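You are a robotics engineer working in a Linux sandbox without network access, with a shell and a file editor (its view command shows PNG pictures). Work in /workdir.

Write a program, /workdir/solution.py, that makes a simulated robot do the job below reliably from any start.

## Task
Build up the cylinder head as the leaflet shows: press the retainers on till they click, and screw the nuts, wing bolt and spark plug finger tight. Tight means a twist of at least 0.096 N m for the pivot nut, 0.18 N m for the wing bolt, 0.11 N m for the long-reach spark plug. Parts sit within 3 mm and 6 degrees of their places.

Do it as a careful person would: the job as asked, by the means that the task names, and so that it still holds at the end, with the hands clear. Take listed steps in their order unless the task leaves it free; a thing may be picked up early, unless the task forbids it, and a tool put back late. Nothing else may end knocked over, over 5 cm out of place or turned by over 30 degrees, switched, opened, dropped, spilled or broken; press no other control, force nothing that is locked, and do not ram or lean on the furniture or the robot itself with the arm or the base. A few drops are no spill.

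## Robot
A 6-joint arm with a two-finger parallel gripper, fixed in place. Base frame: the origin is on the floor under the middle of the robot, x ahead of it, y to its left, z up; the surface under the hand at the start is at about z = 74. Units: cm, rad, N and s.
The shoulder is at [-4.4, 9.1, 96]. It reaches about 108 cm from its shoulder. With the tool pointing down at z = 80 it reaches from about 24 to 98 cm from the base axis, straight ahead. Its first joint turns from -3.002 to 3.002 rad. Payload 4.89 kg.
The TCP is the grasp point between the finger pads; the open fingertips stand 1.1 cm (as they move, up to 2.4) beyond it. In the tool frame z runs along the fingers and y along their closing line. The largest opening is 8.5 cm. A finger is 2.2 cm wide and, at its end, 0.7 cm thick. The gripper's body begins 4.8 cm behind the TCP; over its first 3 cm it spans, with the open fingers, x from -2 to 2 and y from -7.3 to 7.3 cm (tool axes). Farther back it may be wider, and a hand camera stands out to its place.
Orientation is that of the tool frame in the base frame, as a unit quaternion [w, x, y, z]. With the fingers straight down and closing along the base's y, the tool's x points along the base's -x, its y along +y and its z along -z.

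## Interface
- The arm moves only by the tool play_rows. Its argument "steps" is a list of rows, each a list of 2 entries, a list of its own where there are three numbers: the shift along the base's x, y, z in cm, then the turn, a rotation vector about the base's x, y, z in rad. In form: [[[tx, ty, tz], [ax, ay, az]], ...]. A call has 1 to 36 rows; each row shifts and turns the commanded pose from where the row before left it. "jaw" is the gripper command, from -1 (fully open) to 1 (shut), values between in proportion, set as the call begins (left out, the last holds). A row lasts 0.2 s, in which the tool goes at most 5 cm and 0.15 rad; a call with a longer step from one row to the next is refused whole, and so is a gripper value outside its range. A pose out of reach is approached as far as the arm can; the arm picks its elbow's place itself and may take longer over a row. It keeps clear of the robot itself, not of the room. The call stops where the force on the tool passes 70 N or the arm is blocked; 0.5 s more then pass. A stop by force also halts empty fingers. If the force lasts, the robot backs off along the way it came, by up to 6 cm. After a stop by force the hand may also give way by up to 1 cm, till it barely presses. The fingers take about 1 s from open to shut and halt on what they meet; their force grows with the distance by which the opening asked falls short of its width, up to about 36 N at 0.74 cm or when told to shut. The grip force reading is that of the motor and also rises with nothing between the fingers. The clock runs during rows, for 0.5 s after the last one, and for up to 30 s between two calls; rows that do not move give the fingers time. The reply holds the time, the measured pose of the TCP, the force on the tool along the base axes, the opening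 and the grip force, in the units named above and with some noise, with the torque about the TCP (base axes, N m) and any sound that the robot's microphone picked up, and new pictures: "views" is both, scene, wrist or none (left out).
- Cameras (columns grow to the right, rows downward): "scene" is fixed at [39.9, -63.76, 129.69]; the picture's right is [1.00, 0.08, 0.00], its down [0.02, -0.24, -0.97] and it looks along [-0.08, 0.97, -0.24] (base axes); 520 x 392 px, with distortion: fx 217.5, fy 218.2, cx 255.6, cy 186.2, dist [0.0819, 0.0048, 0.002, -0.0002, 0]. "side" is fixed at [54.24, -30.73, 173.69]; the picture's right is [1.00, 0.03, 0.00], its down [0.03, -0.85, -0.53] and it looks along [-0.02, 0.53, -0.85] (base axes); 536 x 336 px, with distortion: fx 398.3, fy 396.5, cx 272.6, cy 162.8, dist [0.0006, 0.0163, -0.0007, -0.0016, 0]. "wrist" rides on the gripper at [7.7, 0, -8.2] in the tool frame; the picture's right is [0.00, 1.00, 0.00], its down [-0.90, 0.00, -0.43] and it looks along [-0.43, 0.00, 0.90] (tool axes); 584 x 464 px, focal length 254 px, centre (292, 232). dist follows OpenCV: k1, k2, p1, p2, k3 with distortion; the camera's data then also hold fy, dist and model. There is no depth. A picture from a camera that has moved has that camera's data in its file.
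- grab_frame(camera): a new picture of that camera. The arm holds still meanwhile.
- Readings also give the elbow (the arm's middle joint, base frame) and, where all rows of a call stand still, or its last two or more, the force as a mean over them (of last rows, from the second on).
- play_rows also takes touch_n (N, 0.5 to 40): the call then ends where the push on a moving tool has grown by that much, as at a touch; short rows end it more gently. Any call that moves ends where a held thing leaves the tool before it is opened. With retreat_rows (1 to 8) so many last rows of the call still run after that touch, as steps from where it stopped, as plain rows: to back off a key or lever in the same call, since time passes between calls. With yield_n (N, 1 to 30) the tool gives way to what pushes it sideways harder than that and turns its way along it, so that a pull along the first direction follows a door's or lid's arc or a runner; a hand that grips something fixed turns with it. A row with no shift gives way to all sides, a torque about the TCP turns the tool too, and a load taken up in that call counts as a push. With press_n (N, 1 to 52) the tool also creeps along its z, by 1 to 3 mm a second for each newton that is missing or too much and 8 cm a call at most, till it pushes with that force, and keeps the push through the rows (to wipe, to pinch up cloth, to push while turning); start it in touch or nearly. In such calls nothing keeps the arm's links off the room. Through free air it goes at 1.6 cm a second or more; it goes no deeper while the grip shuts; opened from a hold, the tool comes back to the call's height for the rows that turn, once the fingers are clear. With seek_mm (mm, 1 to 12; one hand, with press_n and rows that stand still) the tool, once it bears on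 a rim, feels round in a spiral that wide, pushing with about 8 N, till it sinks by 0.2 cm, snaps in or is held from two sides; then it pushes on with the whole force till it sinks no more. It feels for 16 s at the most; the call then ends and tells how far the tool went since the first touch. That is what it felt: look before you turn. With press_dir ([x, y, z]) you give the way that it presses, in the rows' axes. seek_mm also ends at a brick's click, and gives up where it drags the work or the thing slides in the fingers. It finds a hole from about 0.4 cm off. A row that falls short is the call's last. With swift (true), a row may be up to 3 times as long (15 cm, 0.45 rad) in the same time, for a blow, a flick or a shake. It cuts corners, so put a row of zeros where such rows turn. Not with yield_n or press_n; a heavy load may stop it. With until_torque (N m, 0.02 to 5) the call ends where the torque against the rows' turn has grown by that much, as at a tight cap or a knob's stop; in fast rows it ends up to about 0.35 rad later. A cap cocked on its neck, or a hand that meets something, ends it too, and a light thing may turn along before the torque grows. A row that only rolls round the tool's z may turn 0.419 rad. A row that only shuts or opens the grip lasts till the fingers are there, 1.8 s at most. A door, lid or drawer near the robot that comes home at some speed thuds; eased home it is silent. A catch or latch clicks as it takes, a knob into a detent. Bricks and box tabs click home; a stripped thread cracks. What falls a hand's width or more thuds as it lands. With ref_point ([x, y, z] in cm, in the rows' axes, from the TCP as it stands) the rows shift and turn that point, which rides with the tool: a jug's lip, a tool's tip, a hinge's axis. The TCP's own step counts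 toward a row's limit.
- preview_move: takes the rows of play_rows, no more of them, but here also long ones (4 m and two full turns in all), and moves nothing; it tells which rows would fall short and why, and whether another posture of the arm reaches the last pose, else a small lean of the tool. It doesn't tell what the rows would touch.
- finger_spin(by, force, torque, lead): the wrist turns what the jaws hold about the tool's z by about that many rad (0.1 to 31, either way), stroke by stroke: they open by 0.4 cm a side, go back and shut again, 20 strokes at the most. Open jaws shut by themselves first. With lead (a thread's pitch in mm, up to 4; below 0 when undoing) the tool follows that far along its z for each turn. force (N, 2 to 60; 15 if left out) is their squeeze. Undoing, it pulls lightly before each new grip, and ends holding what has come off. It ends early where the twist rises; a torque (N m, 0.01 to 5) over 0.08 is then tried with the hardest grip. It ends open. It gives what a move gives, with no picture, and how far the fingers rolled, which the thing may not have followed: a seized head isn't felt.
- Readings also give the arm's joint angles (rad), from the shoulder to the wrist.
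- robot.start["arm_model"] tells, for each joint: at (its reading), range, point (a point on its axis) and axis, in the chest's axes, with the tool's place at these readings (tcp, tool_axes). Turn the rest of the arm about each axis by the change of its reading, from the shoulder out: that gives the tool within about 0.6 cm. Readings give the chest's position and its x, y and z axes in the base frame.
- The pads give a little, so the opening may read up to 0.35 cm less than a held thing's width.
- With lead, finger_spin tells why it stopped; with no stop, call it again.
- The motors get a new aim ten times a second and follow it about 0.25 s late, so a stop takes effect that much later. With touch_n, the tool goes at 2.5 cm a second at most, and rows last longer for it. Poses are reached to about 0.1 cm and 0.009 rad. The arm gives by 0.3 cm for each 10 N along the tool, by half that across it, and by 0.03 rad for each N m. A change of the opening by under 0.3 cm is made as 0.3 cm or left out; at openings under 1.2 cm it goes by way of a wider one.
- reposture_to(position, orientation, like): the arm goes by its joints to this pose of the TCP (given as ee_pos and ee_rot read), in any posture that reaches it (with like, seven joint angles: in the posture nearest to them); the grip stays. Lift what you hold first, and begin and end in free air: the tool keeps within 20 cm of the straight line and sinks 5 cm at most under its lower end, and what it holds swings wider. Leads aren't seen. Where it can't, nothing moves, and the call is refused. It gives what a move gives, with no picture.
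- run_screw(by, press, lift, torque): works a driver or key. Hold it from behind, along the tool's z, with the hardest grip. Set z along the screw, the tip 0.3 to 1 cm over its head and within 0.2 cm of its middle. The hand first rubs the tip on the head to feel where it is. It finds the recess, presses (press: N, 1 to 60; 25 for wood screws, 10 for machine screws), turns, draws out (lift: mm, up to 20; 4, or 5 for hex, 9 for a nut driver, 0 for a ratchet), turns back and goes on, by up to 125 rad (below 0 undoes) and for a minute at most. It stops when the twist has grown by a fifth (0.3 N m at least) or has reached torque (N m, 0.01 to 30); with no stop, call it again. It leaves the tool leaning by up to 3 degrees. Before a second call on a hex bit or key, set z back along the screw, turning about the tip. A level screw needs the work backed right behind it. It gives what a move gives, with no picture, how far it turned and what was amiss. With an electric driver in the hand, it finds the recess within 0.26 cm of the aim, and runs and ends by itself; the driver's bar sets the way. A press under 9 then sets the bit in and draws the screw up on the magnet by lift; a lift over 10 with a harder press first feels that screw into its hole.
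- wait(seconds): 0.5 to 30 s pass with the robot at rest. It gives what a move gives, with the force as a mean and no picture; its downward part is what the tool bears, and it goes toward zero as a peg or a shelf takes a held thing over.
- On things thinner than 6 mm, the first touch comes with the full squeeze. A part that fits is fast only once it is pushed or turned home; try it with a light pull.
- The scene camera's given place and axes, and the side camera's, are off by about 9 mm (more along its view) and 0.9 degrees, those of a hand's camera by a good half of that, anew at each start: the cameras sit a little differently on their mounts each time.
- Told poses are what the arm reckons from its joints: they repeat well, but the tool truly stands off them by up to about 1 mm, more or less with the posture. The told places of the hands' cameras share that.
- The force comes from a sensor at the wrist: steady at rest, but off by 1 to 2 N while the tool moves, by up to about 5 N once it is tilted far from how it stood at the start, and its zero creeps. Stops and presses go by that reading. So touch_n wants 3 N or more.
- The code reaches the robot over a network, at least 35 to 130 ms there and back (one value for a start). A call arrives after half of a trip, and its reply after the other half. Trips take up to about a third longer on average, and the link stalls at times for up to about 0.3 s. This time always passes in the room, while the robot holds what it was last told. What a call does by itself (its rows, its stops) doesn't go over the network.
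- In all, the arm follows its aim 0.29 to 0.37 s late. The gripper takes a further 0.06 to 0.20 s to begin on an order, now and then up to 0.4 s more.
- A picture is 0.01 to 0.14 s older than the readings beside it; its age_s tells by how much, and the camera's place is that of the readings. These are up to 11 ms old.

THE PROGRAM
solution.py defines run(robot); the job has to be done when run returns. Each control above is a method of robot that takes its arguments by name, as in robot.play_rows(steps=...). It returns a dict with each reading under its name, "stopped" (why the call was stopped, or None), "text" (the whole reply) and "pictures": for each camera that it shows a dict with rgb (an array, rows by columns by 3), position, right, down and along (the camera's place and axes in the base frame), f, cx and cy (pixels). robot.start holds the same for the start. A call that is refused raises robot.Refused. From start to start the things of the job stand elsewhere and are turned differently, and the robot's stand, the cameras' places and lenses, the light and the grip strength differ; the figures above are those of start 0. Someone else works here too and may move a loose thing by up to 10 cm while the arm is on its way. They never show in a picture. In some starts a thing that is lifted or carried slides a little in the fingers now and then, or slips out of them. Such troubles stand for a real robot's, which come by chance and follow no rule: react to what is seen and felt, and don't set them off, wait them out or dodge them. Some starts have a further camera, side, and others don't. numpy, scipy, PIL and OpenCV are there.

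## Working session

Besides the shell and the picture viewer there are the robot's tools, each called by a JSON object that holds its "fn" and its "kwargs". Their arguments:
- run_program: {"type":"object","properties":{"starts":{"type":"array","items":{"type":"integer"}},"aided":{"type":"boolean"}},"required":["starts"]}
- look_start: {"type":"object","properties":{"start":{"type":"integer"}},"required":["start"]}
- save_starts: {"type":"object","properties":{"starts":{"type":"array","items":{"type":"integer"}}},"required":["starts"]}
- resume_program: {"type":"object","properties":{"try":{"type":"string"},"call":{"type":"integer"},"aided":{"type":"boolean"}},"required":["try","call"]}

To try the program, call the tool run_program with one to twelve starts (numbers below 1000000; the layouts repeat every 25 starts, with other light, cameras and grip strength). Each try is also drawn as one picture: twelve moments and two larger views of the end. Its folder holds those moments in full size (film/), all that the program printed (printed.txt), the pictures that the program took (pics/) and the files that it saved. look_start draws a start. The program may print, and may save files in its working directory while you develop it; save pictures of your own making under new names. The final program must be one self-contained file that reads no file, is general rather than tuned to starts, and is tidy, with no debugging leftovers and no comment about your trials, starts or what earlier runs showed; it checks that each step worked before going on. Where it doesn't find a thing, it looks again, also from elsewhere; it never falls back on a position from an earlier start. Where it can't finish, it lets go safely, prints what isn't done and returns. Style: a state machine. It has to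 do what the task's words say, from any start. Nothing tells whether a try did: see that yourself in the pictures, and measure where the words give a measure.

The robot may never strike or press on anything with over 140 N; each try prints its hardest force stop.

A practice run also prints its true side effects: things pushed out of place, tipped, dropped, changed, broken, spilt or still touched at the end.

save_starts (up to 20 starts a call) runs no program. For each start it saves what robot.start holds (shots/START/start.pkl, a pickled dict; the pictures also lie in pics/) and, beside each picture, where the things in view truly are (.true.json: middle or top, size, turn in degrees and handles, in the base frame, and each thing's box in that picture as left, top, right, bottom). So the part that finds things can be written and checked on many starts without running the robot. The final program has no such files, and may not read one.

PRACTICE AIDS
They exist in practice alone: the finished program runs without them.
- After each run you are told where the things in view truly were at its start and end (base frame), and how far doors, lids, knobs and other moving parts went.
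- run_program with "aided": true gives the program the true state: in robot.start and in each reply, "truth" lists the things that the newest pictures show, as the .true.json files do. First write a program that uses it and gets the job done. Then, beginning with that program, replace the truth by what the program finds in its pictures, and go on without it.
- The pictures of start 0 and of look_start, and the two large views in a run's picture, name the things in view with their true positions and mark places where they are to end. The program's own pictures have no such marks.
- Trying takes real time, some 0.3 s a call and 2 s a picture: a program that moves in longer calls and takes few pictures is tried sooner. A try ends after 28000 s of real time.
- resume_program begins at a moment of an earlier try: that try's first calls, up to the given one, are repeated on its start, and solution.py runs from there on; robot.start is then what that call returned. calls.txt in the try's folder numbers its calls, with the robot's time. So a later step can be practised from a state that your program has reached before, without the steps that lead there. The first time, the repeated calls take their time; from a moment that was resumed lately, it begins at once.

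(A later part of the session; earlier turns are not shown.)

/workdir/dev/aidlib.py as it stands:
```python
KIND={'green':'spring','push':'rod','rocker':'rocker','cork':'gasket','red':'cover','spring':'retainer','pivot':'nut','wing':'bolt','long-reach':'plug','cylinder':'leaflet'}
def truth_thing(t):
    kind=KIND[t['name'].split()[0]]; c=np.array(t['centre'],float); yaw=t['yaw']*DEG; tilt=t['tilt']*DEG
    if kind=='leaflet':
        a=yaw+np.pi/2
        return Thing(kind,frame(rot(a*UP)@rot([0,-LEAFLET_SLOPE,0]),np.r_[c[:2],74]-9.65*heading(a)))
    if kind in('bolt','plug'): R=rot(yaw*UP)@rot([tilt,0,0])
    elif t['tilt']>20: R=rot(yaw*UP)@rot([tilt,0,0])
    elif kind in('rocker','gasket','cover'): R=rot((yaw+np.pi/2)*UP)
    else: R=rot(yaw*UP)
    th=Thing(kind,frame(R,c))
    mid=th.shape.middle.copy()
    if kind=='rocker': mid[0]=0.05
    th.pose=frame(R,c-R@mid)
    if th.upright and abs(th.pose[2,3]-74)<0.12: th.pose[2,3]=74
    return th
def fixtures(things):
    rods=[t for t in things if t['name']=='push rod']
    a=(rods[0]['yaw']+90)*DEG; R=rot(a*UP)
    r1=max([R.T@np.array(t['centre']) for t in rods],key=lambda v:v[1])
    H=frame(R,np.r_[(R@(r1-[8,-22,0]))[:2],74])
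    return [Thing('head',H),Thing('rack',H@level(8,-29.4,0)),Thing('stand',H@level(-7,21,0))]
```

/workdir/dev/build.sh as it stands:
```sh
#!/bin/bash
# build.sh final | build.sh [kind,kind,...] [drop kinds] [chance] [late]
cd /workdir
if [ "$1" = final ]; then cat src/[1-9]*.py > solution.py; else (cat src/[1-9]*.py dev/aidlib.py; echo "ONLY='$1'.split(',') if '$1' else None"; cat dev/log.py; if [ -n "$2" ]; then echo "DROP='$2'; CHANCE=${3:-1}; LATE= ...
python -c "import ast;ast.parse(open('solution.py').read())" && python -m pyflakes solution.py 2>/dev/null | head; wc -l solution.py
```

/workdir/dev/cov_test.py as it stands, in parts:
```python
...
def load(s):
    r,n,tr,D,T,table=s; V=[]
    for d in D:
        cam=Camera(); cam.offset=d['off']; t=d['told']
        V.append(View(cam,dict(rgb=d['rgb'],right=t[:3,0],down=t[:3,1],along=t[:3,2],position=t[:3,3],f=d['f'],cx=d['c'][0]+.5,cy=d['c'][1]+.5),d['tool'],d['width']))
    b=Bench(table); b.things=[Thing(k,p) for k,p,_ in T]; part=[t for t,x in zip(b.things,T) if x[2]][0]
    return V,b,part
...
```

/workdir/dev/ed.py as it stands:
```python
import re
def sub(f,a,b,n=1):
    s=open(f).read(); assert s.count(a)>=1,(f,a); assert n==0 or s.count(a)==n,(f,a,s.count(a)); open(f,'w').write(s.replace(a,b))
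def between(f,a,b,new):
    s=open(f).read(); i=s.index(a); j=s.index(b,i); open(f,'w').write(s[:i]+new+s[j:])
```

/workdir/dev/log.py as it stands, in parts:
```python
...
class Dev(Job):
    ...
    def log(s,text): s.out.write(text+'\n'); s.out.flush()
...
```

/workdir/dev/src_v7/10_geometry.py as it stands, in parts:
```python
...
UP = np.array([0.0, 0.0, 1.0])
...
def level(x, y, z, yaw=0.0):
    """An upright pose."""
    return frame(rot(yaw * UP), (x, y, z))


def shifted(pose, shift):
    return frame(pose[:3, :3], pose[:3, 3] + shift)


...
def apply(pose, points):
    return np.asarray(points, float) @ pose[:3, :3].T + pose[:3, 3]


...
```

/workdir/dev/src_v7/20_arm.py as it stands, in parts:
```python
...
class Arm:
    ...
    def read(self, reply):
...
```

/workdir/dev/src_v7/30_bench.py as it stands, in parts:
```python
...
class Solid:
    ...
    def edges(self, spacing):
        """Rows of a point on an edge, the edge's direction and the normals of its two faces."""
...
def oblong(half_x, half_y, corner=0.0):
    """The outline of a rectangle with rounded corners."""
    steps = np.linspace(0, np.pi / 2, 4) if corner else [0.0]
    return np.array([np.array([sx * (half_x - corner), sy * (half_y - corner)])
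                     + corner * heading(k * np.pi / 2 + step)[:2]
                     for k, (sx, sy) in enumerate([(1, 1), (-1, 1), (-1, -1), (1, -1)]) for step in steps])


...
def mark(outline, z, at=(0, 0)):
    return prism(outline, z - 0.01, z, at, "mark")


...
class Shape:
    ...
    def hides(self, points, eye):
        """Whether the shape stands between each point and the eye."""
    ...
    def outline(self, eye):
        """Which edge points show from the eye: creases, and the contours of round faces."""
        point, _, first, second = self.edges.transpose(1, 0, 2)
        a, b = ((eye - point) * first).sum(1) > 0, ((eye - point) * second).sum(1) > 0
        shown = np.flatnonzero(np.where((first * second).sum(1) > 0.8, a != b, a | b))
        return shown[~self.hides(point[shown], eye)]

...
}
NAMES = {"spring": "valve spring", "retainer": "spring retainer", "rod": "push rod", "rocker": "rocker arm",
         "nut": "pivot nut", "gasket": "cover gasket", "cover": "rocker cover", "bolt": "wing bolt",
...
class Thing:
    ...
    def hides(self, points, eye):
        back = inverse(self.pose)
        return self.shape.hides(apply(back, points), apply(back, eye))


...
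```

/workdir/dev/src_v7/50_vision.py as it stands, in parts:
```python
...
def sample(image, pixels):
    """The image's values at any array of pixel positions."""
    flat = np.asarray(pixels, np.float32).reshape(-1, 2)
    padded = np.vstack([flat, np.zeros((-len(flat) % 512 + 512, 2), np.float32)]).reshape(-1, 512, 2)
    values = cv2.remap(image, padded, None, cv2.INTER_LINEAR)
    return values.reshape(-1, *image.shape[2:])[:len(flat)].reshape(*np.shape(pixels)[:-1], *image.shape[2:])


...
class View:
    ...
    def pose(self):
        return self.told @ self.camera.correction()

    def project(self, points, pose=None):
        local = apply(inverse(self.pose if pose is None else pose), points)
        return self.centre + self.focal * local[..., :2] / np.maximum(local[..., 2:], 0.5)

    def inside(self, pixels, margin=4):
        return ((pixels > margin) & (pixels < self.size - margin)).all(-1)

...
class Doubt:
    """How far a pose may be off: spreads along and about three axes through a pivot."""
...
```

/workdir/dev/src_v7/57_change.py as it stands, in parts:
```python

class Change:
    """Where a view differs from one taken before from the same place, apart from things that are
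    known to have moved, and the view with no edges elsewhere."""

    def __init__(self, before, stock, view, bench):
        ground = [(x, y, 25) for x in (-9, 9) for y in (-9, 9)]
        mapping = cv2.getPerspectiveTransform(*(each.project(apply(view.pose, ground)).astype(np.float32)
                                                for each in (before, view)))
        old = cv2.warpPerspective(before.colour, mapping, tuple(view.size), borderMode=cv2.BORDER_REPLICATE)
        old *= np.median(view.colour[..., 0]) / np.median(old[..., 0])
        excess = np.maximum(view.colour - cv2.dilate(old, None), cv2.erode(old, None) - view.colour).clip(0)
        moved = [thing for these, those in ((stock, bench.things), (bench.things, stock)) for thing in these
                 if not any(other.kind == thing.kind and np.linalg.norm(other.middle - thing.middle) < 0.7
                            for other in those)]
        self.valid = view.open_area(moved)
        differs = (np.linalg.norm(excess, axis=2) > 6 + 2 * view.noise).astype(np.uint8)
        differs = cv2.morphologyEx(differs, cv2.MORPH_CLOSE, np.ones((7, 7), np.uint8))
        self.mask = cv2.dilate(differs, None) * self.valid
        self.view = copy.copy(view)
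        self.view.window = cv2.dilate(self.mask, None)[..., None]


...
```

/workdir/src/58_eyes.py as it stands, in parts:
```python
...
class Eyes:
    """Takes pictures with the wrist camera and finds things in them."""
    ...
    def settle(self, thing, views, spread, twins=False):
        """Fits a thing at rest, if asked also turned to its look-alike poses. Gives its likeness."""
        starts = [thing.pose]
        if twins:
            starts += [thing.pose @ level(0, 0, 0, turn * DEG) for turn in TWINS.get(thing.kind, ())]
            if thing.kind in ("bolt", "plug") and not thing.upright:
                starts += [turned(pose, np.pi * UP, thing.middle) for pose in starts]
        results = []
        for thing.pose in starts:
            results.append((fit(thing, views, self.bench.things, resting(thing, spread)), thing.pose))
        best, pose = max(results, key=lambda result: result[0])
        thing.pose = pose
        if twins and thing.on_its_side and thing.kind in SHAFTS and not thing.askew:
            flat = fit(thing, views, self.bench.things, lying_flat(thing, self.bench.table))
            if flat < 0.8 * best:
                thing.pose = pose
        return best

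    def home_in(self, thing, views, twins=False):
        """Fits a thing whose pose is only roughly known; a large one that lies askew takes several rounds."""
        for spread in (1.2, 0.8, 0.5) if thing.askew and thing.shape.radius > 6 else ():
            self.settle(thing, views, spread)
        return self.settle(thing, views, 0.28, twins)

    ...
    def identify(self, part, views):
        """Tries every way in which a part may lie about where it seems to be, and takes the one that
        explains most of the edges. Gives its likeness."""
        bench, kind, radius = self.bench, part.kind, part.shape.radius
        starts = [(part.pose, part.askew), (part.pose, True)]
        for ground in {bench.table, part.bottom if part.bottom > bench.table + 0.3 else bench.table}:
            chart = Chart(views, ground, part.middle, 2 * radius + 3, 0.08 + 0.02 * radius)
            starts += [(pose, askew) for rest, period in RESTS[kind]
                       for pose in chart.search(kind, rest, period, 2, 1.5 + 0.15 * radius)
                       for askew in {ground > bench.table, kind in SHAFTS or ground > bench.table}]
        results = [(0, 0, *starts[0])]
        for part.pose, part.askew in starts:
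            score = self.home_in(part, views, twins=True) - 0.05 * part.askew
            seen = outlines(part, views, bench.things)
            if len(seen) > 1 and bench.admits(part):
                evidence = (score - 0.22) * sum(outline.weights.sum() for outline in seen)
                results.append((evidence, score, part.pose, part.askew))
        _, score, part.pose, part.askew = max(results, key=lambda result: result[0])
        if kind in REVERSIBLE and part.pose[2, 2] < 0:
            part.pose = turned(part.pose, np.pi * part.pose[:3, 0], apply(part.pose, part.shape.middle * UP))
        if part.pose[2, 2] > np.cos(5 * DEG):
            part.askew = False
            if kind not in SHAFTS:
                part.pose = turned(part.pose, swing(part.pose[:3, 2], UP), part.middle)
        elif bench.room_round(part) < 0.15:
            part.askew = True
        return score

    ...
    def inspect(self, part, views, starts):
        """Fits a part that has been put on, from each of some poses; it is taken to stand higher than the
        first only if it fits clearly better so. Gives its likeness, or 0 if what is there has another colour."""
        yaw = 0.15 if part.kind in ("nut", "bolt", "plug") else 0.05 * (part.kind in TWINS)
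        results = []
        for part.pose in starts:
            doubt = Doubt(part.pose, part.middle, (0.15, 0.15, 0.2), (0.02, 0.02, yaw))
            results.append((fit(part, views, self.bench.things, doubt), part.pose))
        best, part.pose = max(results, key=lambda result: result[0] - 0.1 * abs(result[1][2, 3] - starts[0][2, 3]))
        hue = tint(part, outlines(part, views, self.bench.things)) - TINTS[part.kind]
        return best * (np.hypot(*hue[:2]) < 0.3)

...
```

```bash
cd /workdir; cat src/40_planner*
```

```text
# ---------------------------------------------------------------------------------------------
# Planning: clearance, routes, grasps and places
# ---------------------------------------------------------------------------------------------

ARM_RADIUS = 5.5
MIDDLE_REACH = 62.0
TRAVEL_MARGINS = (1.8, 1.0)
CARRY_HEIGHT = 4.3
DETOUR = 16.0
STEEPEST = 2.5
LEAST_ROOM = 0.2
BRUSHING = -0.35
APPROACH = 5.0
HOVER = 1.6
RETREAT = 3.5
LET_GO = 0.1
EASY = 2.5
SHALLOW = 0.35
# How the hand may stand to a part, in degrees. A slant is a lean over a lying part's top end, and
# comes with how awkward it is.
LEANS = (0, 12, -12, 24, -24, 36, -36, 48, 54, 58)
ROLLS = (0, 12, -12, 22, -22, 32, -32)
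SLANTS = {45: 0, 38: 0.5, 52: 0.5, 28: 2.6, 16: 3.5}


class Hold:
    """A way to take a part: a point between the pads and the closing line (None: any across its
    axis), both in the part's frame, the width there, how far the fingertips go past the point,
    their least height over the part's underside, the posture from which it is fitted so, and the
    end that the hand has to come from (1: the top, -1: the bottom, 0: either)."""

    def __init__(self, point, closing, width, depth=1.2, floor=0.15, fits=None, end=0):
        self.point, self.closing = np.array(point, float), closing
        self.width, self.depth, self.floor, self.fits, self.end = width, depth, floor, fits, end


HOLDS = {
    "spring": [Hold((0, 0, 1.8), None, 2.3, 0.75, fits="upright"), Hold((0, 0, 1.2), None, 2.3)],
    "retainer": [Hold((0, 0, 0.7), None, 2.35, 0.45, fits="upright"), Hold((0, 0, 0.6), None, 2.35)],
    "nut": [Hold((0, 0, 0.7), heading(turn * DEG), 1.7, 0.5, fits="upright") for turn in (30, 90, 150)]
           + [Hold((0, 0, z), None, 1.9) for z in (0.85, 0.6)],
    "rod": [Hold((0, 0, 9.7), None, 0.6, 1.0, fits="upright"),
            Hold((0, 0, 8.8), None, 0.6, floor=0.05, fits="lying")]
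           + [Hold((0, 0, z), None, 0.6, floor=0.05) for z in (5.25, 7, 3.5, 1.7, 0.4, 10)],
    "rocker": [Hold((0, 0, 0.8), (0, 1, 0), 1.9, 0.55, fits="upright"),
               Hold((0, 0, 0.9), (0, 1, 0), 1.9), Hold((0, 0, 0.9), (0, 0, 1), 0.9),
               Hold((0.05, 0, 0.95), (1, 0, 0), 6.35)],
    "gasket": [Hold((x, 0, 0.2), (1, 0, 0), 0.7, 0.3, -0.1, "upright") for x in (-5.03, 5.03)]
              + [Hold((x, y, 0.14), (0, 1, 0), 0.7, 0.3, -0.1) for x in (0, -3, 3) for y in (-5.45, 5.45)]
              + [Hold((x, y, 0.14), (1, 0, 0), 0.7, 0.3, -0.1) for x in (-5.03, 5.03) for y in (-3.3, 3.3)],
    "cover": [Hold((0, 0, 7.5), (1, 0, 0), 3.35, 0.65, fits="upright", end=1),
              Hold((0, 0, 7.5), (0, 1, 0), 4.6, 0.65, fits="upright", end=1),
              Hold((0, 0, 7.9), (1, 0, 0), 3.35, 0.4, end=1), Hold((0, 0, 7.9), (0, 1, 0), 4.6, 0.4, end=1)]
             + [Hold((x, y, 1.0), unit(np.array([x, y, 0])), 0.55, 1.0, end=-1)
                for x, y in ((5.1, 0), (-5.1, 0), (0, 5.5), (0, -5.5))],
    "bolt": [Hold((0, 0, 9.3), (1, 0, 0), 3.6, 0.8, fits="upright"),
             Hold((0, 0, 9.15), (1, 0, 0), 3.6, floor=0.1, fits="lying"),
             Hold((0, 0, 5.7), None, 0.6, floor=0.1, fits="lying"),
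             Hold((0, 0, 6.4), None, 0.6, floor=0.1), Hold((0, 0, 4.0), None, 0.6, floor=0.1)],
    "plug": [Hold((0, 0, 6.6), None, 1.15, 1.0, fits="upright"), Hold((0, 0, 6.0), None, 1.2, fits="lying"),
             Hold((0, 0, 5.5), None, 1.2), Hold((0, 0, 3.4), None, 2.3), Hold((0, 0, 0.7), None, 1.4),
             Hold((0, 0, 4.05), (0, 0, 1), 8.1)],
}


class Grasp:
    def __init__(self, pose, hold, opening, depth, cost):
        self.pose, self.hold, self.opening, self.depth, self.cost = pose, hold, opening, depth, cost

    @property
    def release(self):
        """The opening that lets go of the part."""
        return min(self.hold.width + 0.7, MAX_OPENING)

    def centred(self, held):
        """The part's pose in the tool frame once the pads have closed on it."""
        if self.hold.closing is None:
            turn = swing(held[:3, 2], unit(held[:3, 2] * [1, 0, 1]))
        else:
            closing = held[:3, :3] @ self.hold.closing
            turn = swing(closing, np.sign(closing * [0, 1, 0]))
        point = apply(held, self.hold.point)
        return shifted(turned(held, turn, point), point * [0, -1, 0])


class Place:
    """Where a part is put: its pose at rest, the turn about the vertical after which it fits as
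    well, and how far above the pose it clears everything, has to find its way in, and may stop."""

    def __init__(self, name, pose, period, clear, entry, slack):
        self.name, self.pose = name, pose
        self.clear, self.entry, self.slack = clear, entry, slack
        self.poses = [turned(pose, yaw * UP, pose[:3, 3]) for yaw in np.arange(0, FULL - 0.01, period)]


def straddles(part, pose, opening):
    """Whether the open hand, coming down to the pose, is clear of the part that it is to take."""
    balls = hand_balls(opening)
    return all((part.distance(apply(pose, balls[:, :3]) + rise * UP) - balls[:, 3]).min() > -0.12
               for rise in (0, APPROACH / 2, APPROACH))


class Planner:
    def __init__(self, arm, bench):
        self.arm, self.bench = arm, bench
        self.kinematics = arm.kinematics

    def clearance(self, poses, opening, skip=(), load=None):
        """For each tool pose the room round the robot and the points it carries (tool frame);
        far below zero if the arm does not reach it."""
        poses = np.asarray(poses).reshape(-1, 4, 4)
        balls = hand_balls(opening)
        if load is not None:
            balls = np.vstack([balls, np.c_[load, np.zeros(len(load))]])
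        fine, _, _, links = self.kinematics.solve(poses)
        room = np.full(len(poses), -99.0)
        if fine.any():
            points = np.concatenate([apply_each(poses[fine], balls[:, :3]), links[fine]], 1)
            radii = np.r_[balls[:, 3], np.full(links.shape[1], ARM_RADIUS)]
            over_table = points[..., 2] - self.bench.table + np.where(radii == 0, 0.6, 0)
            room[fine] = (np.minimum(self.bench.distance(points, skip), over_table) - radii).min(1)
        return room

    def room(self, poses, opening, skip, offsets, least=LEAST_ROOM):
        """For each tool pose the least room on the way to it, given as (rise, retreat) offsets."""
        room = np.full(len(poses), 99.0)
        for rise, retreat in offsets:
            alive = np.flatnonzero(room > least)
            if not len(alive):
                break
            way = [shifted(poses[k], rise * UP - retreat * poses[k][:3, 2]) for k in alive]
            room[alive] = np.minimum(room[alive], self.clearance(way, opening, skip))
        return room

    def sweep(self, a, b, track, step):
        """Poses from a to b over a track of points, with the wrist rolling the way that it can."""
        _, first, last, _ = self.kinematics.solve([a, b])
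        (tilt_a, yaw_a), (tilt_b, yaw_b) = tilt_and_yaw(a), tilt_and_yaw(b)
        natural = (first[1] - first[0]) - (last[1] - last[0])
        turn, tilt = natural + wrap(yaw_b - yaw_a - natural), tilt_b - tilt_a
        points = np.vstack([a[:3, 3], *track, b[:3, 3]])
        lengths = np.r_[0, np.cumsum(np.linalg.norm(np.diff(points, axis=0), axis=1) + 1e-6)]
        count = max(1, lengths[-1] / step, (abs(turn) + np.linalg.norm(tilt)) / 0.1)
        shares = np.linspace(0, 1, int(np.ceil(count)) + 1)
        points = np.transpose([np.interp(shares * lengths[-1], lengths, axis) for axis in points.T])
        bearings = np.arctan2(points[:, 1], points[:, 0]) - azimuth(points[0])
        yaws = yaw_a + bearings + shares * (turn - bearings[-1])
        return np.array([frame(rot(tilt_a + share * tilt) @ hand(yaw), point)
                         for share, yaw, point in zip(shares, yaws, points)])

    def tracks(self, a, b):
        """Tracks from a to b: straight, bent toward the robot, and round the head from all sides."""
        start, goal = a[:3, 3], b[:3, 3]
        yield []
        for pull in (8, 18):
            yield [end - pull * heading(azimuth(end)) for end in (start, goal)]
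        for head in self.bench.all("head"):
            centre = np.r_[head.middle[:2], start[2]]
            first, radius = azimuth(start - centre), np.linalg.norm(start - centre)
            for bearing in azimuth(head.pose[:3, 0]) + np.arange(8) * np.pi / 4:
                yield [centre + (radius + share * (DETOUR - radius)) * heading(first + share * wrap(bearing - first))
                       for share in np.linspace(0.2, 1, 5)]

    def drawn_in(self, poses):
        """The poses, drawn toward the middle of the arm's range as far as it takes to have them within reach."""
        poses = poses.copy()
        for _ in range(12):
            beyond = ~self.kinematics.solve(poses)[0]
            if not beyond.any():
                break
            spots = poses[beyond, :2, 3]
            poses[beyond, :2, 3] += 0.8 * unit(spots) * np.sign(MIDDLE_REACH - np.hypot(*spots.T))[:, None]
        return poses

    def raised(self, poses, margin, opening, skip, load):
        """The poses, lifted so far that they pass over all things; None if the arm can't do that."""
        blocked = np.arange(len(poses))
        for _ in range(30):
            poses = self.drawn_in(poses)
            room = self.clearance(poses[blocked], opening, skip, load)
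            blocked = blocked[room < margin]
            if not len(blocked) or room.min() < -90:
                break
            poses[blocked, 2, 3] += 1.2
        if len(blocked):
            return None
        heights = maximum_filter1d(poses[:, 2, 3], 3) if load is not None else poses[:, 2, 3]
        apart = np.linalg.norm(poses[:, None, :2, 3] - poses[:, :2, 3], axis=2)
        poses[:, 2, 3] = (heights - STEEPEST * np.maximum(apart - 2, 0)).max(1)
        poses = self.drawn_in(poses)
        return poses if self.clearance(poses, opening, skip, load).min() > margin / 2 else None

    def fall_risk(self, poses, load):
        """How much harm it would do if the load slipped somewhere on the way."""
        points = apply_each(poses, load)
        below = points.mean(1) * [1, 1, 0] + (self.bench.table + 5) * UP
        over_head = self.bench.head.distance(below) < np.ptp(load[:, :2], axis=0).min() / 2 + 1.5
        harm = 1 + 0.15 * (points[..., 2].min(1) - self.bench.table) + 8 * over_head
        return np.linalg.norm(np.diff(poses[:, :3, 3], axis=0), axis=1) @ harm[1:]

    def way_out(self, rise):
        """The pose so far above the arm's, or the nearest one to it that is well within reach."""
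        above = shifted(self.arm.pose, rise * UP)
        changes = sorted(itertools.product(range(-15, 30), (0, -0.15, 0.15)), key=lambda k: abs(k[0]) + abs(k[1]))
        poses = [shifted(above @ level(0, 0, 0, turn), -pull * heading(azimuth(above[:3, 3])))
                 for pull, turn in changes]
        return poses[self.kinematics.solve(poses)[0].argmax()]

    def lifts(self, part, held):
        """Shifts that take up the held part. If it lies askew it may be hooked on something: then
        slanting ones follow, and the one on which it rubs least comes first."""
        def rubbing(shift):
            way = [share * shift for share in np.linspace(0.15, 1, 6)] + [shift + rise * UP for rise in (2, 4, 7)]
            room = self.clearance([shifted(self.arm.pose, step) for step in way], self.arm.width, [part], load)
            return np.clip(LEAST_ROOM - room, 0, 3).sum() + 0.05 * np.hypot(*shift[:2])

        load = apply(held, part.points())
        slanting = [aside * heading(turn * DEG) + rise * UP
                    for aside, rise in ((2, 4), (5, 4), (7, 1.5)) for turn in range(0, 360, 30)]
        return sorted([4 * UP] + slanting * part.askew, key=rubbing)

    def route(self, goal, opening, skip=(), load=None):
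        """Rows' poses from where the arm is to the goal. A load is carried low, and beside the head
        for as long as can be."""
        start = self.way_out(0)
        step = 4.0 if load is None else 2.5
        tight = np.minimum(LEAST_ROOM, self.clearance([start, goal], opening, skip, load) - 0.1).clip(-3)
        for margin in TRAVEL_MARGINS:
            ways = []
            for track in self.tracks(start, goal):
                poses = self.sweep(start, goal, track, step)
                if load is not None:
                    lowest = apply_each(poses, load)[..., 2].min(1)
                    poses[1:-1, 2, 3] += self.bench.table + CARRY_HEIGHT - lowest[1:-1]
                poses = self.raised(poses, margin, opening, skip, load)
                if poses is not None and all(
                        self.clearance(line(end, corner, 1.5), opening, skip, load).min() >= least
                        for end, corner, least in zip((start, goal), poses[[0, -1]], tight)):
                    ways.append(poses)
                    if load is None:
                        break
            if ways:
                way = ways[0] if load is None else min(ways, key=lambda poses: self.fall_risk(poses, load))
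                corners = [self.arm.pose, start, *way[:1].repeat(1 + (way[0, 2, 3] > start[2, 3]), 0), *way[1:]]
                corners += [way[-1], goal] if not np.allclose(way[-1], goal, atol=0.01) else []
                return [pose for a, b in zip(corners, corners[1:]) for pose in line(a, b, step + 0.5, 0.145)]
        raise NoWay("there is no free way for the arm")

    def viewpoint(self, point, yaw):
        """A tool pose with the camera at the point or as near to it as there is room, else the present one."""
        changes = itertools.product(range(-30, 49, 3), (0, 3, 7, 12), (0, 30, -30, 70, -70))
        for pull, rise, turn in sorted(changes, key=lambda k: max(k[0], -3 * k[0]) + k[1] + abs(k[2]) / 6):
            rotation = hand(yaw + turn * DEG)
            origin = point - rotation @ CAMERA_PLACE
            pose = frame(rotation, origin + rise * UP - pull * heading(azimuth(origin)))
            if self.clearance([pose], MAX_OPENING)[0] > 2.5:
                return pose
        return self.arm.pose

    def grasp_pose(self, part, hold, rotation, opening, deepest):
        """The tool pose that has the hold's point between the pads, as deep as is allowed. A point
        that lies low is taken by the lower corners of a leaning hand's pads."""
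        point = apply(part.pose, hold.point)
        across, closing, along = rotation.T
        sine, cosine = abs(across[2]), -along[2]
        floor = max(part.bottom + hold.floor, self.bench.table + min(hold.floor, 0.05))
        height = point[2] - floor - (opening / 2 + PAD_THICKNESS) * abs(closing[2])
        inset = PAD_HALF_WIDTH - 0.6 * min(sine / 0.7, 1) * (part.kind in SHAFTS)
        depth = min(deepest, (height - inset * sine) / cosine)
        if depth < 0.2 and sine > 0.1:
            depth = min(0.2, height / (sine + cosine))
            inset = min(inset, (height - depth * cosine) / sine)
        if depth < 0.13 or hold.end and hold.end * along @ part.pose[:3, 2] > -0.35:
            return None
        sideways = (PAD_HALF_WIDTH - inset) * np.sign(across[2])
        return frame(rotation, point + sideways * across - (fingertip(hold.width) - depth) * along)

    def hand_angles(self, part, hold, direct):
        """Yaws, leans and rolls of a hand that closes the way the hold asks, and how awkward each is."""
        axis = part.pose[:3, 2]
        closing = np.zeros(3) if hold.closing is None else part.pose[:3, :3] @ hold.closing
        if direct and part.on_its_side:
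            return [(azimuth(axis) + np.pi * behind, (-slant if behind else slant) * DEG, 0, awkward + behind)
                    for slant, awkward in SLANTS.items() for behind in (0, 1) if abs(closing[2]) < 0.12]
        if hold.closing is not None:
            slope = np.arcsin(0.999 * closing[2]) if abs(closing[2]) > 0.15 else 0.0
            ways = [(azimuth(closing) - side * 90 * DEG, side * slope) for side in (-1, 1)]
        elif abs(axis[2]) < 0.95:
            ways = [(azimuth(axis) + turn, roll * DEG) for turn in (0, np.pi) for roll in ROLLS]
        else:
            ways = [(yaw * DEG, 0.0) for yaw in range(0, 360, 15)]
        return [(yaw, lean * DEG, roll, (abs(lean) + 2 * abs(roll) / DEG) / 15)
                for yaw, roll in ways for lean in ((0,) if direct else LEANS) if abs(roll) < 50 * DEG]

    def grasp_options(self, part, direct, spares):
        """All grasps that suit the part's shape, whatever stands round it."""
        posture = "lying" if part.on_its_side else "upright" if part.upright else "upset"
        for rank, hold in enumerate(HOLDS[part.kind]):
            if direct and hold.fits != posture:
                continue
            depths = {hold.depth, min(hold.depth, SHALLOW)} if part.askew else {hold.depth}
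            for (*angles, awkward), spare, deepest in itertools.product(
                    self.hand_angles(part, hold, direct), spares, depths):
                opening = min(hold.width + spare, MAX_OPENING)
                pose = self.grasp_pose(part, hold, hand(*angles), opening, deepest)
                if pose is not None and (hold.end < 0 or straddles(part, pose, opening)):
                    depth = fingertip(hold.width) - apply(inverse(pose) @ part.pose, hold.point)[2]
                    awkward += EASY * part.askew if direct else 0.2 * rank + 15 * max(0, 0.3 - depth)
                    awkward += 3 * sum(len(line(pose, failed, 0.5)) < 3 for failed in part.failed_grasps)
                    awkward += (hold.fits not in (posture, None)) + (spare < 1) + (deepest < hold.depth)
                    yield Grasp(pose, hold, opening, depth, awkward)

    def grasps(self, part, direct, least=LEAST_ROOM):
        """The grasps that have room, best first. A direct one lets the part be fitted from it."""
        options = list(self.grasp_options(part, direct, (1.6, 0.8) if least > 0 else (0.55,)))
        skip = [part] + (self.bench.all("stand") if part.kind == "gasket" else [])
        found = []
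        for opening in {grasp.opening for grasp in options}:
            group = [grasp for grasp in options if grasp.opening == opening]
            poses = [grasp.pose for grasp in group]
            room = self.room(poses, opening, skip, [(0, 0), (1.5, 0), (3, 0), (APPROACH, 0)], least)
            for grasp, spare, roll in zip(group, room, self.kinematics.solve(poses)[2]):
                if spare > least:
                    grasp.cost += 4 * max(0, 0.7 - spare)
                    found.append((grasp.cost + 0.15 * abs(roll - self.arm.roll), grasp))
        return [grasp for _, grasp in sorted(found, key=lambda entry: entry[0])]

    def easy_grasps(self, part):
        return [grasp for grasp in self.grasps(part, True)[:12] if grasp.cost < EASY]

    def placements(self, part, grasp, held, place, least=LEAST_ROOM):
        """The poses of the part in the place that leave the hand room, the best first."""
        tools = [pose @ inverse(held) for pose in place.poses]
        way = [(0, 0), (0, RETREAT / 2), (0, RETREAT), (place.clear / 2, 0), (place.clear + HOVER, 0)]
        room = self.room(tools, grasp.release, [part], way, least)
        cost = 4 * np.maximum(0, 0.8 - room) + 0.3 * abs(self.kinematics.solve(tools)[2])
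        return [place.poses[k] for k in np.argsort(cost) if room[k] > least]

    def fits(self, part, grasp, held, place):
        """Whether the hand can put the part into the place from above."""
        return place.pose[2, :3] @ held[2, :3] < -0.15 and bool(self.placements(part, grasp, held, place))

    def choose(self, part, grasps, places):
        """The first of the places that one of the grasps can bring the part to, and that grasp."""
        for place in places:
            for grasp in grasps:
                if self.fits(part, grasp, inverse(grasp.pose) @ part.pose, place):
                    return grasp, place
        return None

    def free_spots(self, radius, near, skip=()):
        """Points on the table, in easy reach and among the things on it, with room round them."""
        grid = apply(self.bench.head.pose, [(x, y, 0) for x in range(-30, 16, 2) for y in range(-46, 25, 2)])
        grid = grid[[cv2.pointPolygonTest(self.bench.area, tuple(point[:2]), True) > 1 for point in grid]]
        grid[:, 2] = self.bench.table
        room = self.bench.distance(grid + 0.5 * UP, skip, radius + 8) - radius
        strain = abs(np.hypot(*grid.T[:2]) - MIDDLE_REACH).clip(12)
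        cost = np.linalg.norm(grid - near, axis=1) - 4 * room + 2 * strain
        spots = []
        for k in np.argsort(cost + 100 * (room < 2)):
            if room[k] > 0.3 and all(np.linalg.norm(grid[k] - spot) > 6 for spot in spots):
                spots.append(grid[k])
        return spots[:5]

    def rests(self, part, righting=True):
        """Places on the table for the part: as it lies, or a quarter turn nearer to upright. The thin
        gasket is always laid flat, and let go higher so that leaning fingers have room."""
        if part.kind == "gasket":
            rests = [level(0, 0, 0.7) @ (FLIPPED if part.upside_down else STANDING)]
        elif part.kind in SHAFTS:
            rolls = [np.sign(part.roll) * 90 * DEG] * (part.kind == "bolt") + [part.roll]
            rests = [lying(part.kind, roll) for roll in rolls]
        elif part.upside_down:
            rolls = (90, 270) if part.kind == "rocker" else (0, 90, 180, 270)
            rests = [lying(part.kind, roll * DEG) for roll in rolls] if righting else [overturned(part.kind)]
        else:
            rests = [lying(part.kind, part.roll) if part.on_its_side and not righting else STANDING]
        spots, points = self.free_spots(0.75 * part.shape.radius, part.middle, [part]), part.points()
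        for spot, turn, rest in itertools.product(spots, range(0, 360, 30), rests):
            centred = shifted(rest, -apply(rest, part.shape.middle) * [1, 1, 0])
            pose = level(*(spot + LET_GO * UP), azimuth(self.bench.head.pose[:3, 0]) + turn * DEG) @ centred
            if self.bench.distance(apply(pose, points), [part]).min() > 0.6:
                yield Place("table", pose, FULL, 2.0, 0.6, 1.0)

    def choose_rest(self, part, grasps, goals, righting=True, tries=None):
        """A grasp and a place on the table from where the part can be brought to one of the goals,
        if need be by way of further such places."""
        former, tries = (part.pose, part.askew), tries or itertools.count()
        for place in self.rests(part, righting) if grasps else ():
            found = self.choose(part, grasps, [place])
            if found:
                part.pose, part.askew = shifted(place.pose, -LET_GO * UP), False
                if part.upright or part.kind in SHAFTS:
                    handy = self.choose(part, self.easy_grasps(part), goals)
                else:
                    handy = self.choose_rest(part, self.grasps(part, False), goals, tries=tries)
                part.pose, part.askew = former
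                if handy or next(tries) > 130:
                    return handy and found
        return None
```

```bash
cd /workdir; cat src/10_geometry* src/20_arm*
```

```text
"""Builds up a cylinder head as its leaflet shows, guided by the wrist camera and by touch.

Lengths are in cm and angles in rad. A pose is a 4 x 4 matrix in the robot's base frame.
"""
import collections
import contextlib
import copy
import enum
import functools
import itertools

import cv2
import numpy as np
from scipy import fft
from scipy.ndimage import distance_transform_edt, maximum_filter1d
from scipy.optimize import least_squares
from scipy.spatial.transform import Rotation

# ---------------------------------------------------------------------------------------------
# Poses
# ---------------------------------------------------------------------------------------------

DEG = np.pi / 180
FULL = 2 * np.pi
UP = np.array([0.0, 0.0, 1.0])


def frame(rotation=None, origin=(0, 0, 0)):
    pose = np.eye(4)
    if rotation is not None:
        pose[:3, :3] = rotation
    pose[:3, 3] = origin
    return pose


def rot(vector):
    return cv2.Rodrigues(np.asarray(vector, float))[0]


def rotvec(rotation):
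    return Rotation.from_matrix(rotation).as_rotvec()


def level(x, y, z, yaw=0.0):
    """An upright pose."""
    return frame(rot(yaw * UP), (x, y, z))


def shifted(pose, shift):
    return frame(pose[:3, :3], pose[:3, 3] + shift)


def turned(pose, vector, pivot):
    """The pose turned by a rotation vector about a point."""
    rotation = rot(vector)
    return frame(rotation @ pose[:3, :3], pivot + rotation @ (pose[:3, 3] - pivot))


def inverse(pose):
    return frame(pose[:3, :3].T, -pose[:3, :3].T @ pose[:3, 3])


def apply(pose, points):
    return np.asarray(points, float) @ pose[:3, :3].T + pose[:3, 3]


def apply_each(poses, points):
    return points @ poses[:, :3, :3].transpose(0, 2, 1) + poses[:, None, :3, 3]


def unit(vectors):
    return vectors / np.maximum(np.linalg.norm(vectors, axis=-1, keepdims=True), 1e-9)


def wrap(angle):
    return (angle + np.pi) % (2 * np.pi) - np.pi


def azimuth(vector):
    return np.arctan2(vector[1], vector[0])


def heading(angle):
    return np.array([np.cos(angle), np.sin(angle), 0.0])


def swing(source, target):
    """The smallest rotation vector that takes one unit vector to another."""
    axis = np.cross(source, target)
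    return unit(axis) * np.arctan2(np.linalg.norm(axis), np.dot(source, target))


def gap(a, b):
    """The level distance between two poses."""
    return np.hypot(*(a[:2, 3] - b[:2, 3]))


def hand(yaw, lean=0.0, roll=0.0):
    """A tool orientation: fingers down and closing along y, then leant about the closing line
    (camera upward if positive), rolled across it and turned about the vertical."""
    return rot(yaw * UP) @ rot([roll, 0, 0]) @ rot([0, lean, 0]) @ np.diag([-1.0, 1.0, -1.0])


def tilt_and_yaw(pose):
    tilt = swing(-UP, pose[:3, 2])
    return tilt, azimuth(-(rot(-tilt) @ pose[:3, 0]))


def line(a, b, step, angle=0.1):
    """Poses from a (left out) to b along a straight line, for small changes of orientation."""
    shift, turn = b[:3, 3] - a[:3, 3], rotvec(b[:3, :3] @ a[:3, :3].T)
    count = int(max(1, np.ceil(np.linalg.norm(shift) / step), np.ceil(np.linalg.norm(turn) / angle)))
    return [frame(rot(turn * s) @ a[:3, :3], a[:3, 3] + shift * s)
            for s in np.arange(1, count + 1) / count]


class Setback(Exception):
    """A step did not go as planned; the job tries again from a safe state."""


class NoWay(Setback):
    """The arm cannot get to a pose without touching something."""


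class Missed(Setback):
    """The held part did not find its way in."""


class Slip(Setback):
    """The held part left the fingers."""


# ---------------------------------------------------------------------------------------------
# The arm
# ---------------------------------------------------------------------------------------------

MAX_OPENING = 8.5
PAD_HALF_WIDTH = 1.1
PAD_THICKNESS = 0.7
ROLL_LIMIT = 2.88
# The upper arm meets the robot's own mast if it leans farther back than this.
BACKWARD_LEAN = 8 * DEG
TOUCH = 4.0
FIRM_TOUCH = 9.0
CAMERA_PLACE = np.array([7.7, 0.0, -8.2])
STILL = [[0.0, 0.0, 0.0], [0.0, 0.0, 0.0]]


def fingertip(opening):
    """How far the fingertips stand beyond the TCP."""
    return np.interp(opening, [0, 1, 2, 3, 4, 5, 7, 8.5],
                     [2.41, 2.45, 2.44, 2.36, 2.25, 2.10, 1.63, 1.10])


@functools.lru_cache(32)
def hand_balls(opening):
    """Balls (x, y, z, radius) in the tool frame that cover the fingers, the gripper and its camera."""
    tip, half = fingertip(opening), opening / 2
    finger = []
    for back, thickness in ((0, 0.7), (0.7, 1.1), (1.5, 1.1), (2.3, 1.2), (3.1, 1.3), (3.9, 1.7)):
        finger += [(x, half + y, tip - back, 0.0)
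                   for x in np.linspace(-PAD_HALF_WIDTH, PAD_HALF_WIDTH, 5) for y in (0, thickness)]
    share = opening / MAX_OPENING
    outer = np.linspace((half + 2.5, tip - 5.1), (5.5 + 0.9 * share, -6.8 - 1.5 * share), 6)
    inner = np.linspace((0.9, half + 0.9, tip - 4.6), (1.35, 1.3, -8.2), 5)
    finger += [(x, y, z, 0.85) for y, z in outer for x in (-0.7, 0.7)]
    finger += [(side * x, y, z, 0.8) for x, y, z in inner for side in (-1, 1)]
    body = ([(0, y, -7.0, 2.3) for y in (-3.6, -1.8, 0, 1.8, 3.6)]
            + [(0, 0, z, 4.45) for z in np.arange(-9.5, -20, -2.0)]
            + [(-3.3, y, z, 2.05) for y in (-1.8, 0, 1.8) for z in (-9.8, -11.5)]
            + [(0, y, z, 2.2) for y in (-3.8, 3.8) for z in (-13, -15.2)]
            + [(0, 0, z, 5.2) for z in (-21, -24, -27)]
            + [(8.5, 0, -9.7, 3.2), (5.5, 0, -11, 2.4)])
    return np.vstack([finger, np.multiply(finger, [1, -1, 1, 1]), body])


class Kinematics:
    """Closed-form joint angles of the arm in the posture that it starts in."""

    def __init__(self, start):
        model = start["arm_model"]
        origin, axes = np.array(start["chest position"]), np.array(start["chest axes"])
        points = origin + np.array(model["point"]) @ axes
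        joint_axes = np.array(model["axis"]) @ axes
        side = joint_axes[1]

        def span(a, b):
            return np.linalg.norm(np.cross(points[a] - points[b], side))

        self.base = points[0]
        self.upper, self.fore = span(3, 1), span(4, 3)
        self.fore_offset = (points[4] - points[0]) @ side
        self.offset = (points[6] - points[0]) @ side
        self.wrist = (points[5] - points[6]) @ joint_axes[5]
        self.tool = (origin + np.array(model["tcp"]) @ axes - points[5]) @ joint_axes[6]

    def solve(self, poses):
        """For each pose: is it well within reach, the first and last joint, and balls on the arm."""
        poses = np.asarray(poses).reshape(-1, 4, 4)
        across, along = poses[:, :3, 0], poses[:, :3, 2]
        centre = poses[:, :3, 3] - self.tool * along - self.base
        radius = np.maximum(np.hypot(centre[:, 0], centre[:, 1]), self.offset)
        first = np.arctan2(centre[:, 1], centre[:, 0]) - np.arcsin(self.offset / radius)
        out = np.stack([np.cos(first), np.sin(first), 0 * first], 1)
        side = np.cross(UP, out)
        link = unit(np.cross(side, along))
        wrist = centre + self.wrist * link
        forward, height = (wrist * out).sum(1), wrist[:, 2]
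        reach = np.hypot(forward, height)
        last = np.arctan2((np.cross(link, across) * along).sum(1), (link * across).sum(1))
        cosine = (self.upper ** 2 + reach ** 2 - self.fore ** 2) / (2 * self.upper * reach)
        lean = (np.arctan2(forward, height) - np.arccos(np.clip(cosine, -1, 1)))[:, None]
        fine = ((reach < self.upper + self.fore - 0.6) & (reach > 19) & (lean[:, 0] > -BACKWARD_LEAN)
                & (abs(last) < ROLL_LIMIT) & (abs((side * along).sum(1)) < 0.9))
        elbow = self.upper * (np.sin(lean) * out + np.cos(lean) * UP) + self.fore_offset * side
        fore_end = wrist + (self.fore_offset - self.offset) * side
        centres = [wrist, wrist + 2.5 * link, (wrist + centre) / 2, centre - 2.5 * link,
                   (wrist + fore_end) / 2, fore_end - 2 * side]
        centres += [fore_end + share * (elbow - fore_end) for share in (0, 0.15, 0.3, 0.5)]
        return fine, first, last, np.stack(centres, 1) + self.base


class Arm:
    """Plays poses as rows and keeps the newest readings."""

    def __init__(self, robot):
        self.robot = robot
        self.kinematics = Kinematics(robot.start)
        self.sounds = []
        self.read(robot.start)
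        self.opening = self.width

    def read(self, reply):
        w, x, y, z = reply["ee_rot"]
        self.reply = reply
        self.pose = frame(Rotation.from_quat([x, y, z, w]).as_matrix(), reply["ee_pos"])
        self.width, self.roll = reply["width"], reply["joint angles"][-1]
        self.torque = reply["torque"][2]
        self.force = np.array(reply.get("mean force", reply["wrist_force"]))
        self.sounds += [text for text in reply.get("text", "").splitlines() if text.startswith("heard")]

    def heard(self, sound):
        return any(sound in text for text in self.sounds)

    def call(self, rows, **options):
        """One call of play_rows. Tells whether it stopped early."""
        try:
            self.read(self.robot.play_rows(steps=rows, **options))
        except self.robot.Refused as refusal:
            raise Setback(f"a move was refused: {refusal}") from refusal
        stopped = self.reply["stopped"] or ""
        if "left the tool" in stopped:
            raise Slip("the part slipped out of the fingers")
        if "out of reach" in self.reply["text"]:
            raise Setback("a pose was out of reach")
        return bool(stopped)

    def play(self, poses, rest=0, **options):
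        """Goes through the poses, one to a row. Tells whether a touch or a twist ended the move."""
        rows, aim = [], self.pose
        for pose in poses:
            shift = np.round(pose[:3, 3] - aim[:3, 3], 2)
            turn = np.round(rotvec(pose[:3, :3] @ aim[:3, :3].T), 4)
            aim = frame(rot(turn) @ aim[:3, :3], aim[:3, 3] + shift)
            rows.append([shift.tolist(), turn.tolist()])
        rows += [STILL] * rest
        for first in range(0, len(rows), 36):
            if self.call(rows[first:first + 36], **options):
                if "touch_n" not in options and "until_torque" not in options:
                    raise Setback("the arm was stopped on its way")
                return True
        return False

    def go(self, pose, step=1.0, **options):
        return self.play(line(self.pose, pose, step), **options)

    def slide(self, shift, step=1.0, **options):
        return self.go(shifted(self.pose, shift), step, **options)

    def feel(self, pose, step=0.12, force=TOUCH):
        """Creeps toward a pose. Tells whether it touched something on the way."""
        return self.go(pose, step, touch_n=force)

    def turn(self, angle, pivot, step, **options):
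        """Turns the tool clockwise about a vertical axis."""
        angles = np.linspace(0, angle, int(abs(angle) / step) + 2)[1:]
        return self.play([turned(self.pose, -part * UP, pivot) for part in angles], **options)

    def rest(self, rows=3, **options):
        self.call([STILL] * rows, **options)

    def jaw(self, opening):
        """The gripper command for an opening."""
        self.opening = float(np.clip(opening, 0, MAX_OPENING))
        return 1 - 2 * self.opening / MAX_OPENING

    def set_jaws(self, opening):
        """Opens or shuts the fingers and waits till they stand still."""
        self.rest(1, jaw=self.jaw(opening))
        for _ in range(4):
            before = self.width
            if abs(before - self.opening) < 0.12:
                return
            self.rest(1)
            if abs(self.width - before) < 0.06:
                return

    def twist(self, readings):
        """The torque about the vertical, at rest."""
        values = []
        for _ in range(readings):
            self.rest(1)
            values.append(self.torque)
        return np.mean(values)

    def picture(self):
        self.rest(1, views="wrist")
        return self.reply["pictures"]["wrist"]
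```

```bash
cd /workdir; cat > /tmp/e.py <<'E'
exec(open('dev/ed.py').read())
sub('src/55_search.py','''class Change:''','''class Change:''') if 0 else None
s=open('src/55_search.py').read()
s+='''

def filled(thing, views, others):
    """How much of the gasket shows its own colour rather than that of the head, whose flange has the
    same outline. Other things are told well enough by their edges."""
    if thing.kind != "gasket":
        return 1.0
    ring, shown = apply(thing.pose, GASKET_RING), [False]
    for view in views:
        points = ring[view.inside(view.project(ring))]
        for other in [view.gripper, *others]:
            points = points if other is thing else points[~other.hides(points, view.pose[:3, 3])]
        red, _, blue = np.log(sample(view.rgb, view.project(points)) + 4.0).T
        shown += list(red - blue > view.usual[0] - view.usual[1] - 0.06)
    return np.mean(shown)
'''
open('src/55_search.py','w').write(s)
sub('src/30_bench.py','''NAMES = {"spring"''','''GASKET_RING = np.array(mark(oblong(5.04, 5.45, 0.7), 0.24).edges(0.4))[:, 0]
NAMES = {"spring"''')
sub('src/58_eyes.py','''score = self.home_in(part, views, twins=True) - 0.05 * part.askew''','''score = self.home_in(part, views, twins=True) * filled(part, views, bench.things) - 0.05 * part.askew''')
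sub('src/58_eyes.py','''        return best * (np.hypot(*hue[:2]) < 0.3)''','''        return best * (np.hypot(*hue[:2]) < 0.3 and filled(part, views, self.bench.things) > 0.87)''')
E
python /tmp/e.py; tail -c 300 src/55_search.py | head -3; head -c 200 src/57_change.py; cat > /tmp/t.py <<'E'
__name__='x'
exec(open('dev/cov_test.py').read())
for s in sets:
    V,b,part=load(s); E=Eyes(None,b); goal=shifted(part.pose,(b.table+10.03-part.pose[2,3])*UP)
    l=E.inspect(part,V,[goal,goal@level(0,0,.6)]); f=filled(part,V,b.things)
    bad=' 84.1]' not in s[2]
    out='%s %s like %.2f filled %.2f'%(s[0][4:],s[2][-22:],l,f)
    if bad and '74.1' not in s[2] and 't47' not in s[2] and 't56' not in s[2]:
        part.askew=True; t0=time.time(); sc=E.identify(part,V); out+=' IDENT %.2f %s tilt %.0f filled %.2f | %s %.0fs'%(sc,part.middle,np.degrees(np.arccos(part.pose[2,2])),filled(part,V,b.things),s[2],time.time()-t0)
    if bad or f<.97: print(out)
E
python /tmp/t.py
```

```text
[view.gripper, *others]:
            points = points if other is thing else points[~other.hides(points, view.pose[:3, 3])]
        red, _, blue = np.log(sample(view.rgb, view.project(points)) + 4.0).T


class Change:
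    """Where a view differs from one taken before from the same place, apart from things that are
    known to have moved, and the view with no edges elsewhere."""

    def __init__(sestart1019 5, 39.4, 84.6] y-45 t5 like 0.84 filled 1.00 IDENT 0.79 [60.39 39.33 84.42] tilt 0 filled 1.00 | [60.5, 39.4, 84.6] y-45 t5 3s
start1107 , 54.1, 83.5] y158 t47 like 0.00 filled 0.01
start1113 , 41.3, 82.3] y138 t56 like 0.00 filled 0.05
start1121 7, 31.5, 74.1] y164 t0 like 0.00 filled 0.00
start1125 3, 40.5, 84.9] y-49 t7 like 0.00 filled 0.23 IDENT 0.74 [55.26 40.58 84.87] tilt 7 filled 0.99 | [55.3, 40.5, 84.9] y-49 t7 3s
start1125  23.0, 74.1] y-51 t180 like 0.00 filled 0.00
start1131 , 44.9, 85.8] y135 t24 like 0.00 filled 0.19 IDENT 0.51 [54.05 45.08 85.26] tilt 17 filled 0.84 | [53.8, 44.9, 85.8] y135 t24 3s
start1133 , -10.0, 86.8] y95 t31 like 0.00 filled 0.20 IDENT 0.76 [ 59.67 -10.07  86.74] tilt 30 filled 1.00 | [59.7, -10.0, 86.8] y95 t31 3s
start1135 , -6.4, 85.8] y90 t155 like 0.00 filled 0.14 IDENT 0.00 [61.02 -4.95 83.88] tilt 0 filled 0.14 | [59.8, -6.4, 85.8] y90 t155 3s
start1137 3, 46.8, 85.0] y-47 t7 like 0.00 filled 0.55 IDENT 0.76 [54.28 46.83 85.09] tilt 6 filled 0.99 | [54.3, 46.8, 85.0] y-47 t7 3s
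start1139 2, 49.8, 85.0] y-38 t7 like 0.00 filled 0.30 IDENT 0.72 [44.23 49.79 85.05] tilt 6 filled 0.99 | [44.2, 49.8, 85.0] y-38 t7 3s
start1139  36.7, 74.1] y-87 t180 like 0.00 filled 0.01
```

```bash
cd /workdir; cat > /tmp/e.py <<'E'
exec(open('dev/ed.py').read())
sub('src/58_eyes.py','''        return best * (np.hypot(*hue[:2]) < 0.3 and filled(part, views, self.bench.things) > 0.87)''','''        return best * (np.hypot(*hue[:2]) < 0.3)''')
sub('src/58_eyes.py','''        results = []
        for part.pose in starts:
            doubt = Doubt(part.pose, part.middle, (0.15''','''        part.pose, results = starts[0], []
        if filled(part, views, self.bench.things) < 0.88:
            return 0.0
        for part.pose in starts:
            doubt = Doubt(part.pose, part.middle, (0.15''')
E
python /tmp/e.py; cat > /tmp/t.py <<'E'
__name__='x'
exec(open('dev/cov_test.py').read())
o=[]
for s in sets:
    V,b,part=load(s); part.pose=shifted(part.pose,(b.table+10.03-part.pose[2,3])*UP)
    o.append((round(filled(part,V,b.things),2),s[0][9:]+('' if ' 84.1]' in s[2] else 'BAD')))
print(sorted(o))
E
python /tmp/t.py
```

```text
[(np.float64(0.0), '1121BAD'), (np.float64(0.01), '1125BAD'), (np.float64(0.01), '1139BAD'), (np.float64(0.04), '1113BAD'), (np.float64(0.05), '1107BAD'), (np.float64(0.14), '1135BAD'), (np.float64(0.21), '1131BAD'), (np.float64(0.24), '1125BAD'), (np.float64(0.24), '1133BAD'), (np.float64(0.32), '1139BAD'), (np.float64(0.52), '1137BAD'), (np.float64(0.79), '1019BAD'), (np.float64(0.98), '1011'), (np.float64(0.99), '1000'), (np.float64(0.99), '1003'), (np.float64(0.99), '1006'), (np.float64(0.99), '1008'), (np.float64(0.99), '1014'), (np.float64(0.99), '1015'), (np.float64(0.99), '1018'), (np.float64(0.99), '1020'), (np.float64(0.99), '1022'),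 (np.float64(0.99), '1024'), (np.float64(0.99), '1030'), (np.float64(0.99), '1034'), (np.float64(0.99), '1057'), (np.float64(0.99), '1068'), (np.float64(0.99), '1069'), (np.float64(0.99), '1077'), (np.float64(0.99), '1080'), (np.float64(0.99), '1100'), (np.float64(0.99), '1125'), (np.float64(0.99), '1129'), (np.float64(0.99), '1136'), (np.float64(0.99), '1139'), (np.float64(0.99), '602'), (np.float64(0.99), '610'), (np.float64(0.99), '613'), (np.float64(0.99), '619'), (np.float64(0.99), '624'), (np.float64(0.99), '701'), (np.float64(0.99), '703'), (np.float64(0.99), '805'), (np.float64(0.99), '807'), (np.float64(0.99), '809'), (np.float64(0.99), '811'), (np.float64(0.99), '905'), (np.float64(0.99), '907'), (np.float64(0.99), '909'), (np.float64(0.99), '909'), (np.float64(1.0), '1001'), (np.float64(1.0), '1004'), (np.float64(1.0), '1010'), (np.float64(1.0), '1016'), (np.float64(1.0), '1017'), (np.float64(1.0), '1021'), (np.float64(1.0), '1023'), (np.float64(1.0), '1051'), (np.float64(1.0), '1059'), (np.float64(1.0), '1117'), (np.float64(1.0), '1121'), (np.float64(1.0), '1131'), (np.float64(1.0), '1133'), (np.float64(1.0), '1135'), (np.float64(1.0), '614'), (np.float64(1.0), '622'), (np.float64(1.0), '704'), (np.float64(1.0), '723'), (np.float64(1.0), '806'), (np.float64(1.0), '912'), (np.float64(1.0), '912')]
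```

```bash
cd /workdir; dev/build.sh gasket,cover gasket 1 0.94 3
```

```text
2551 solution.py
```

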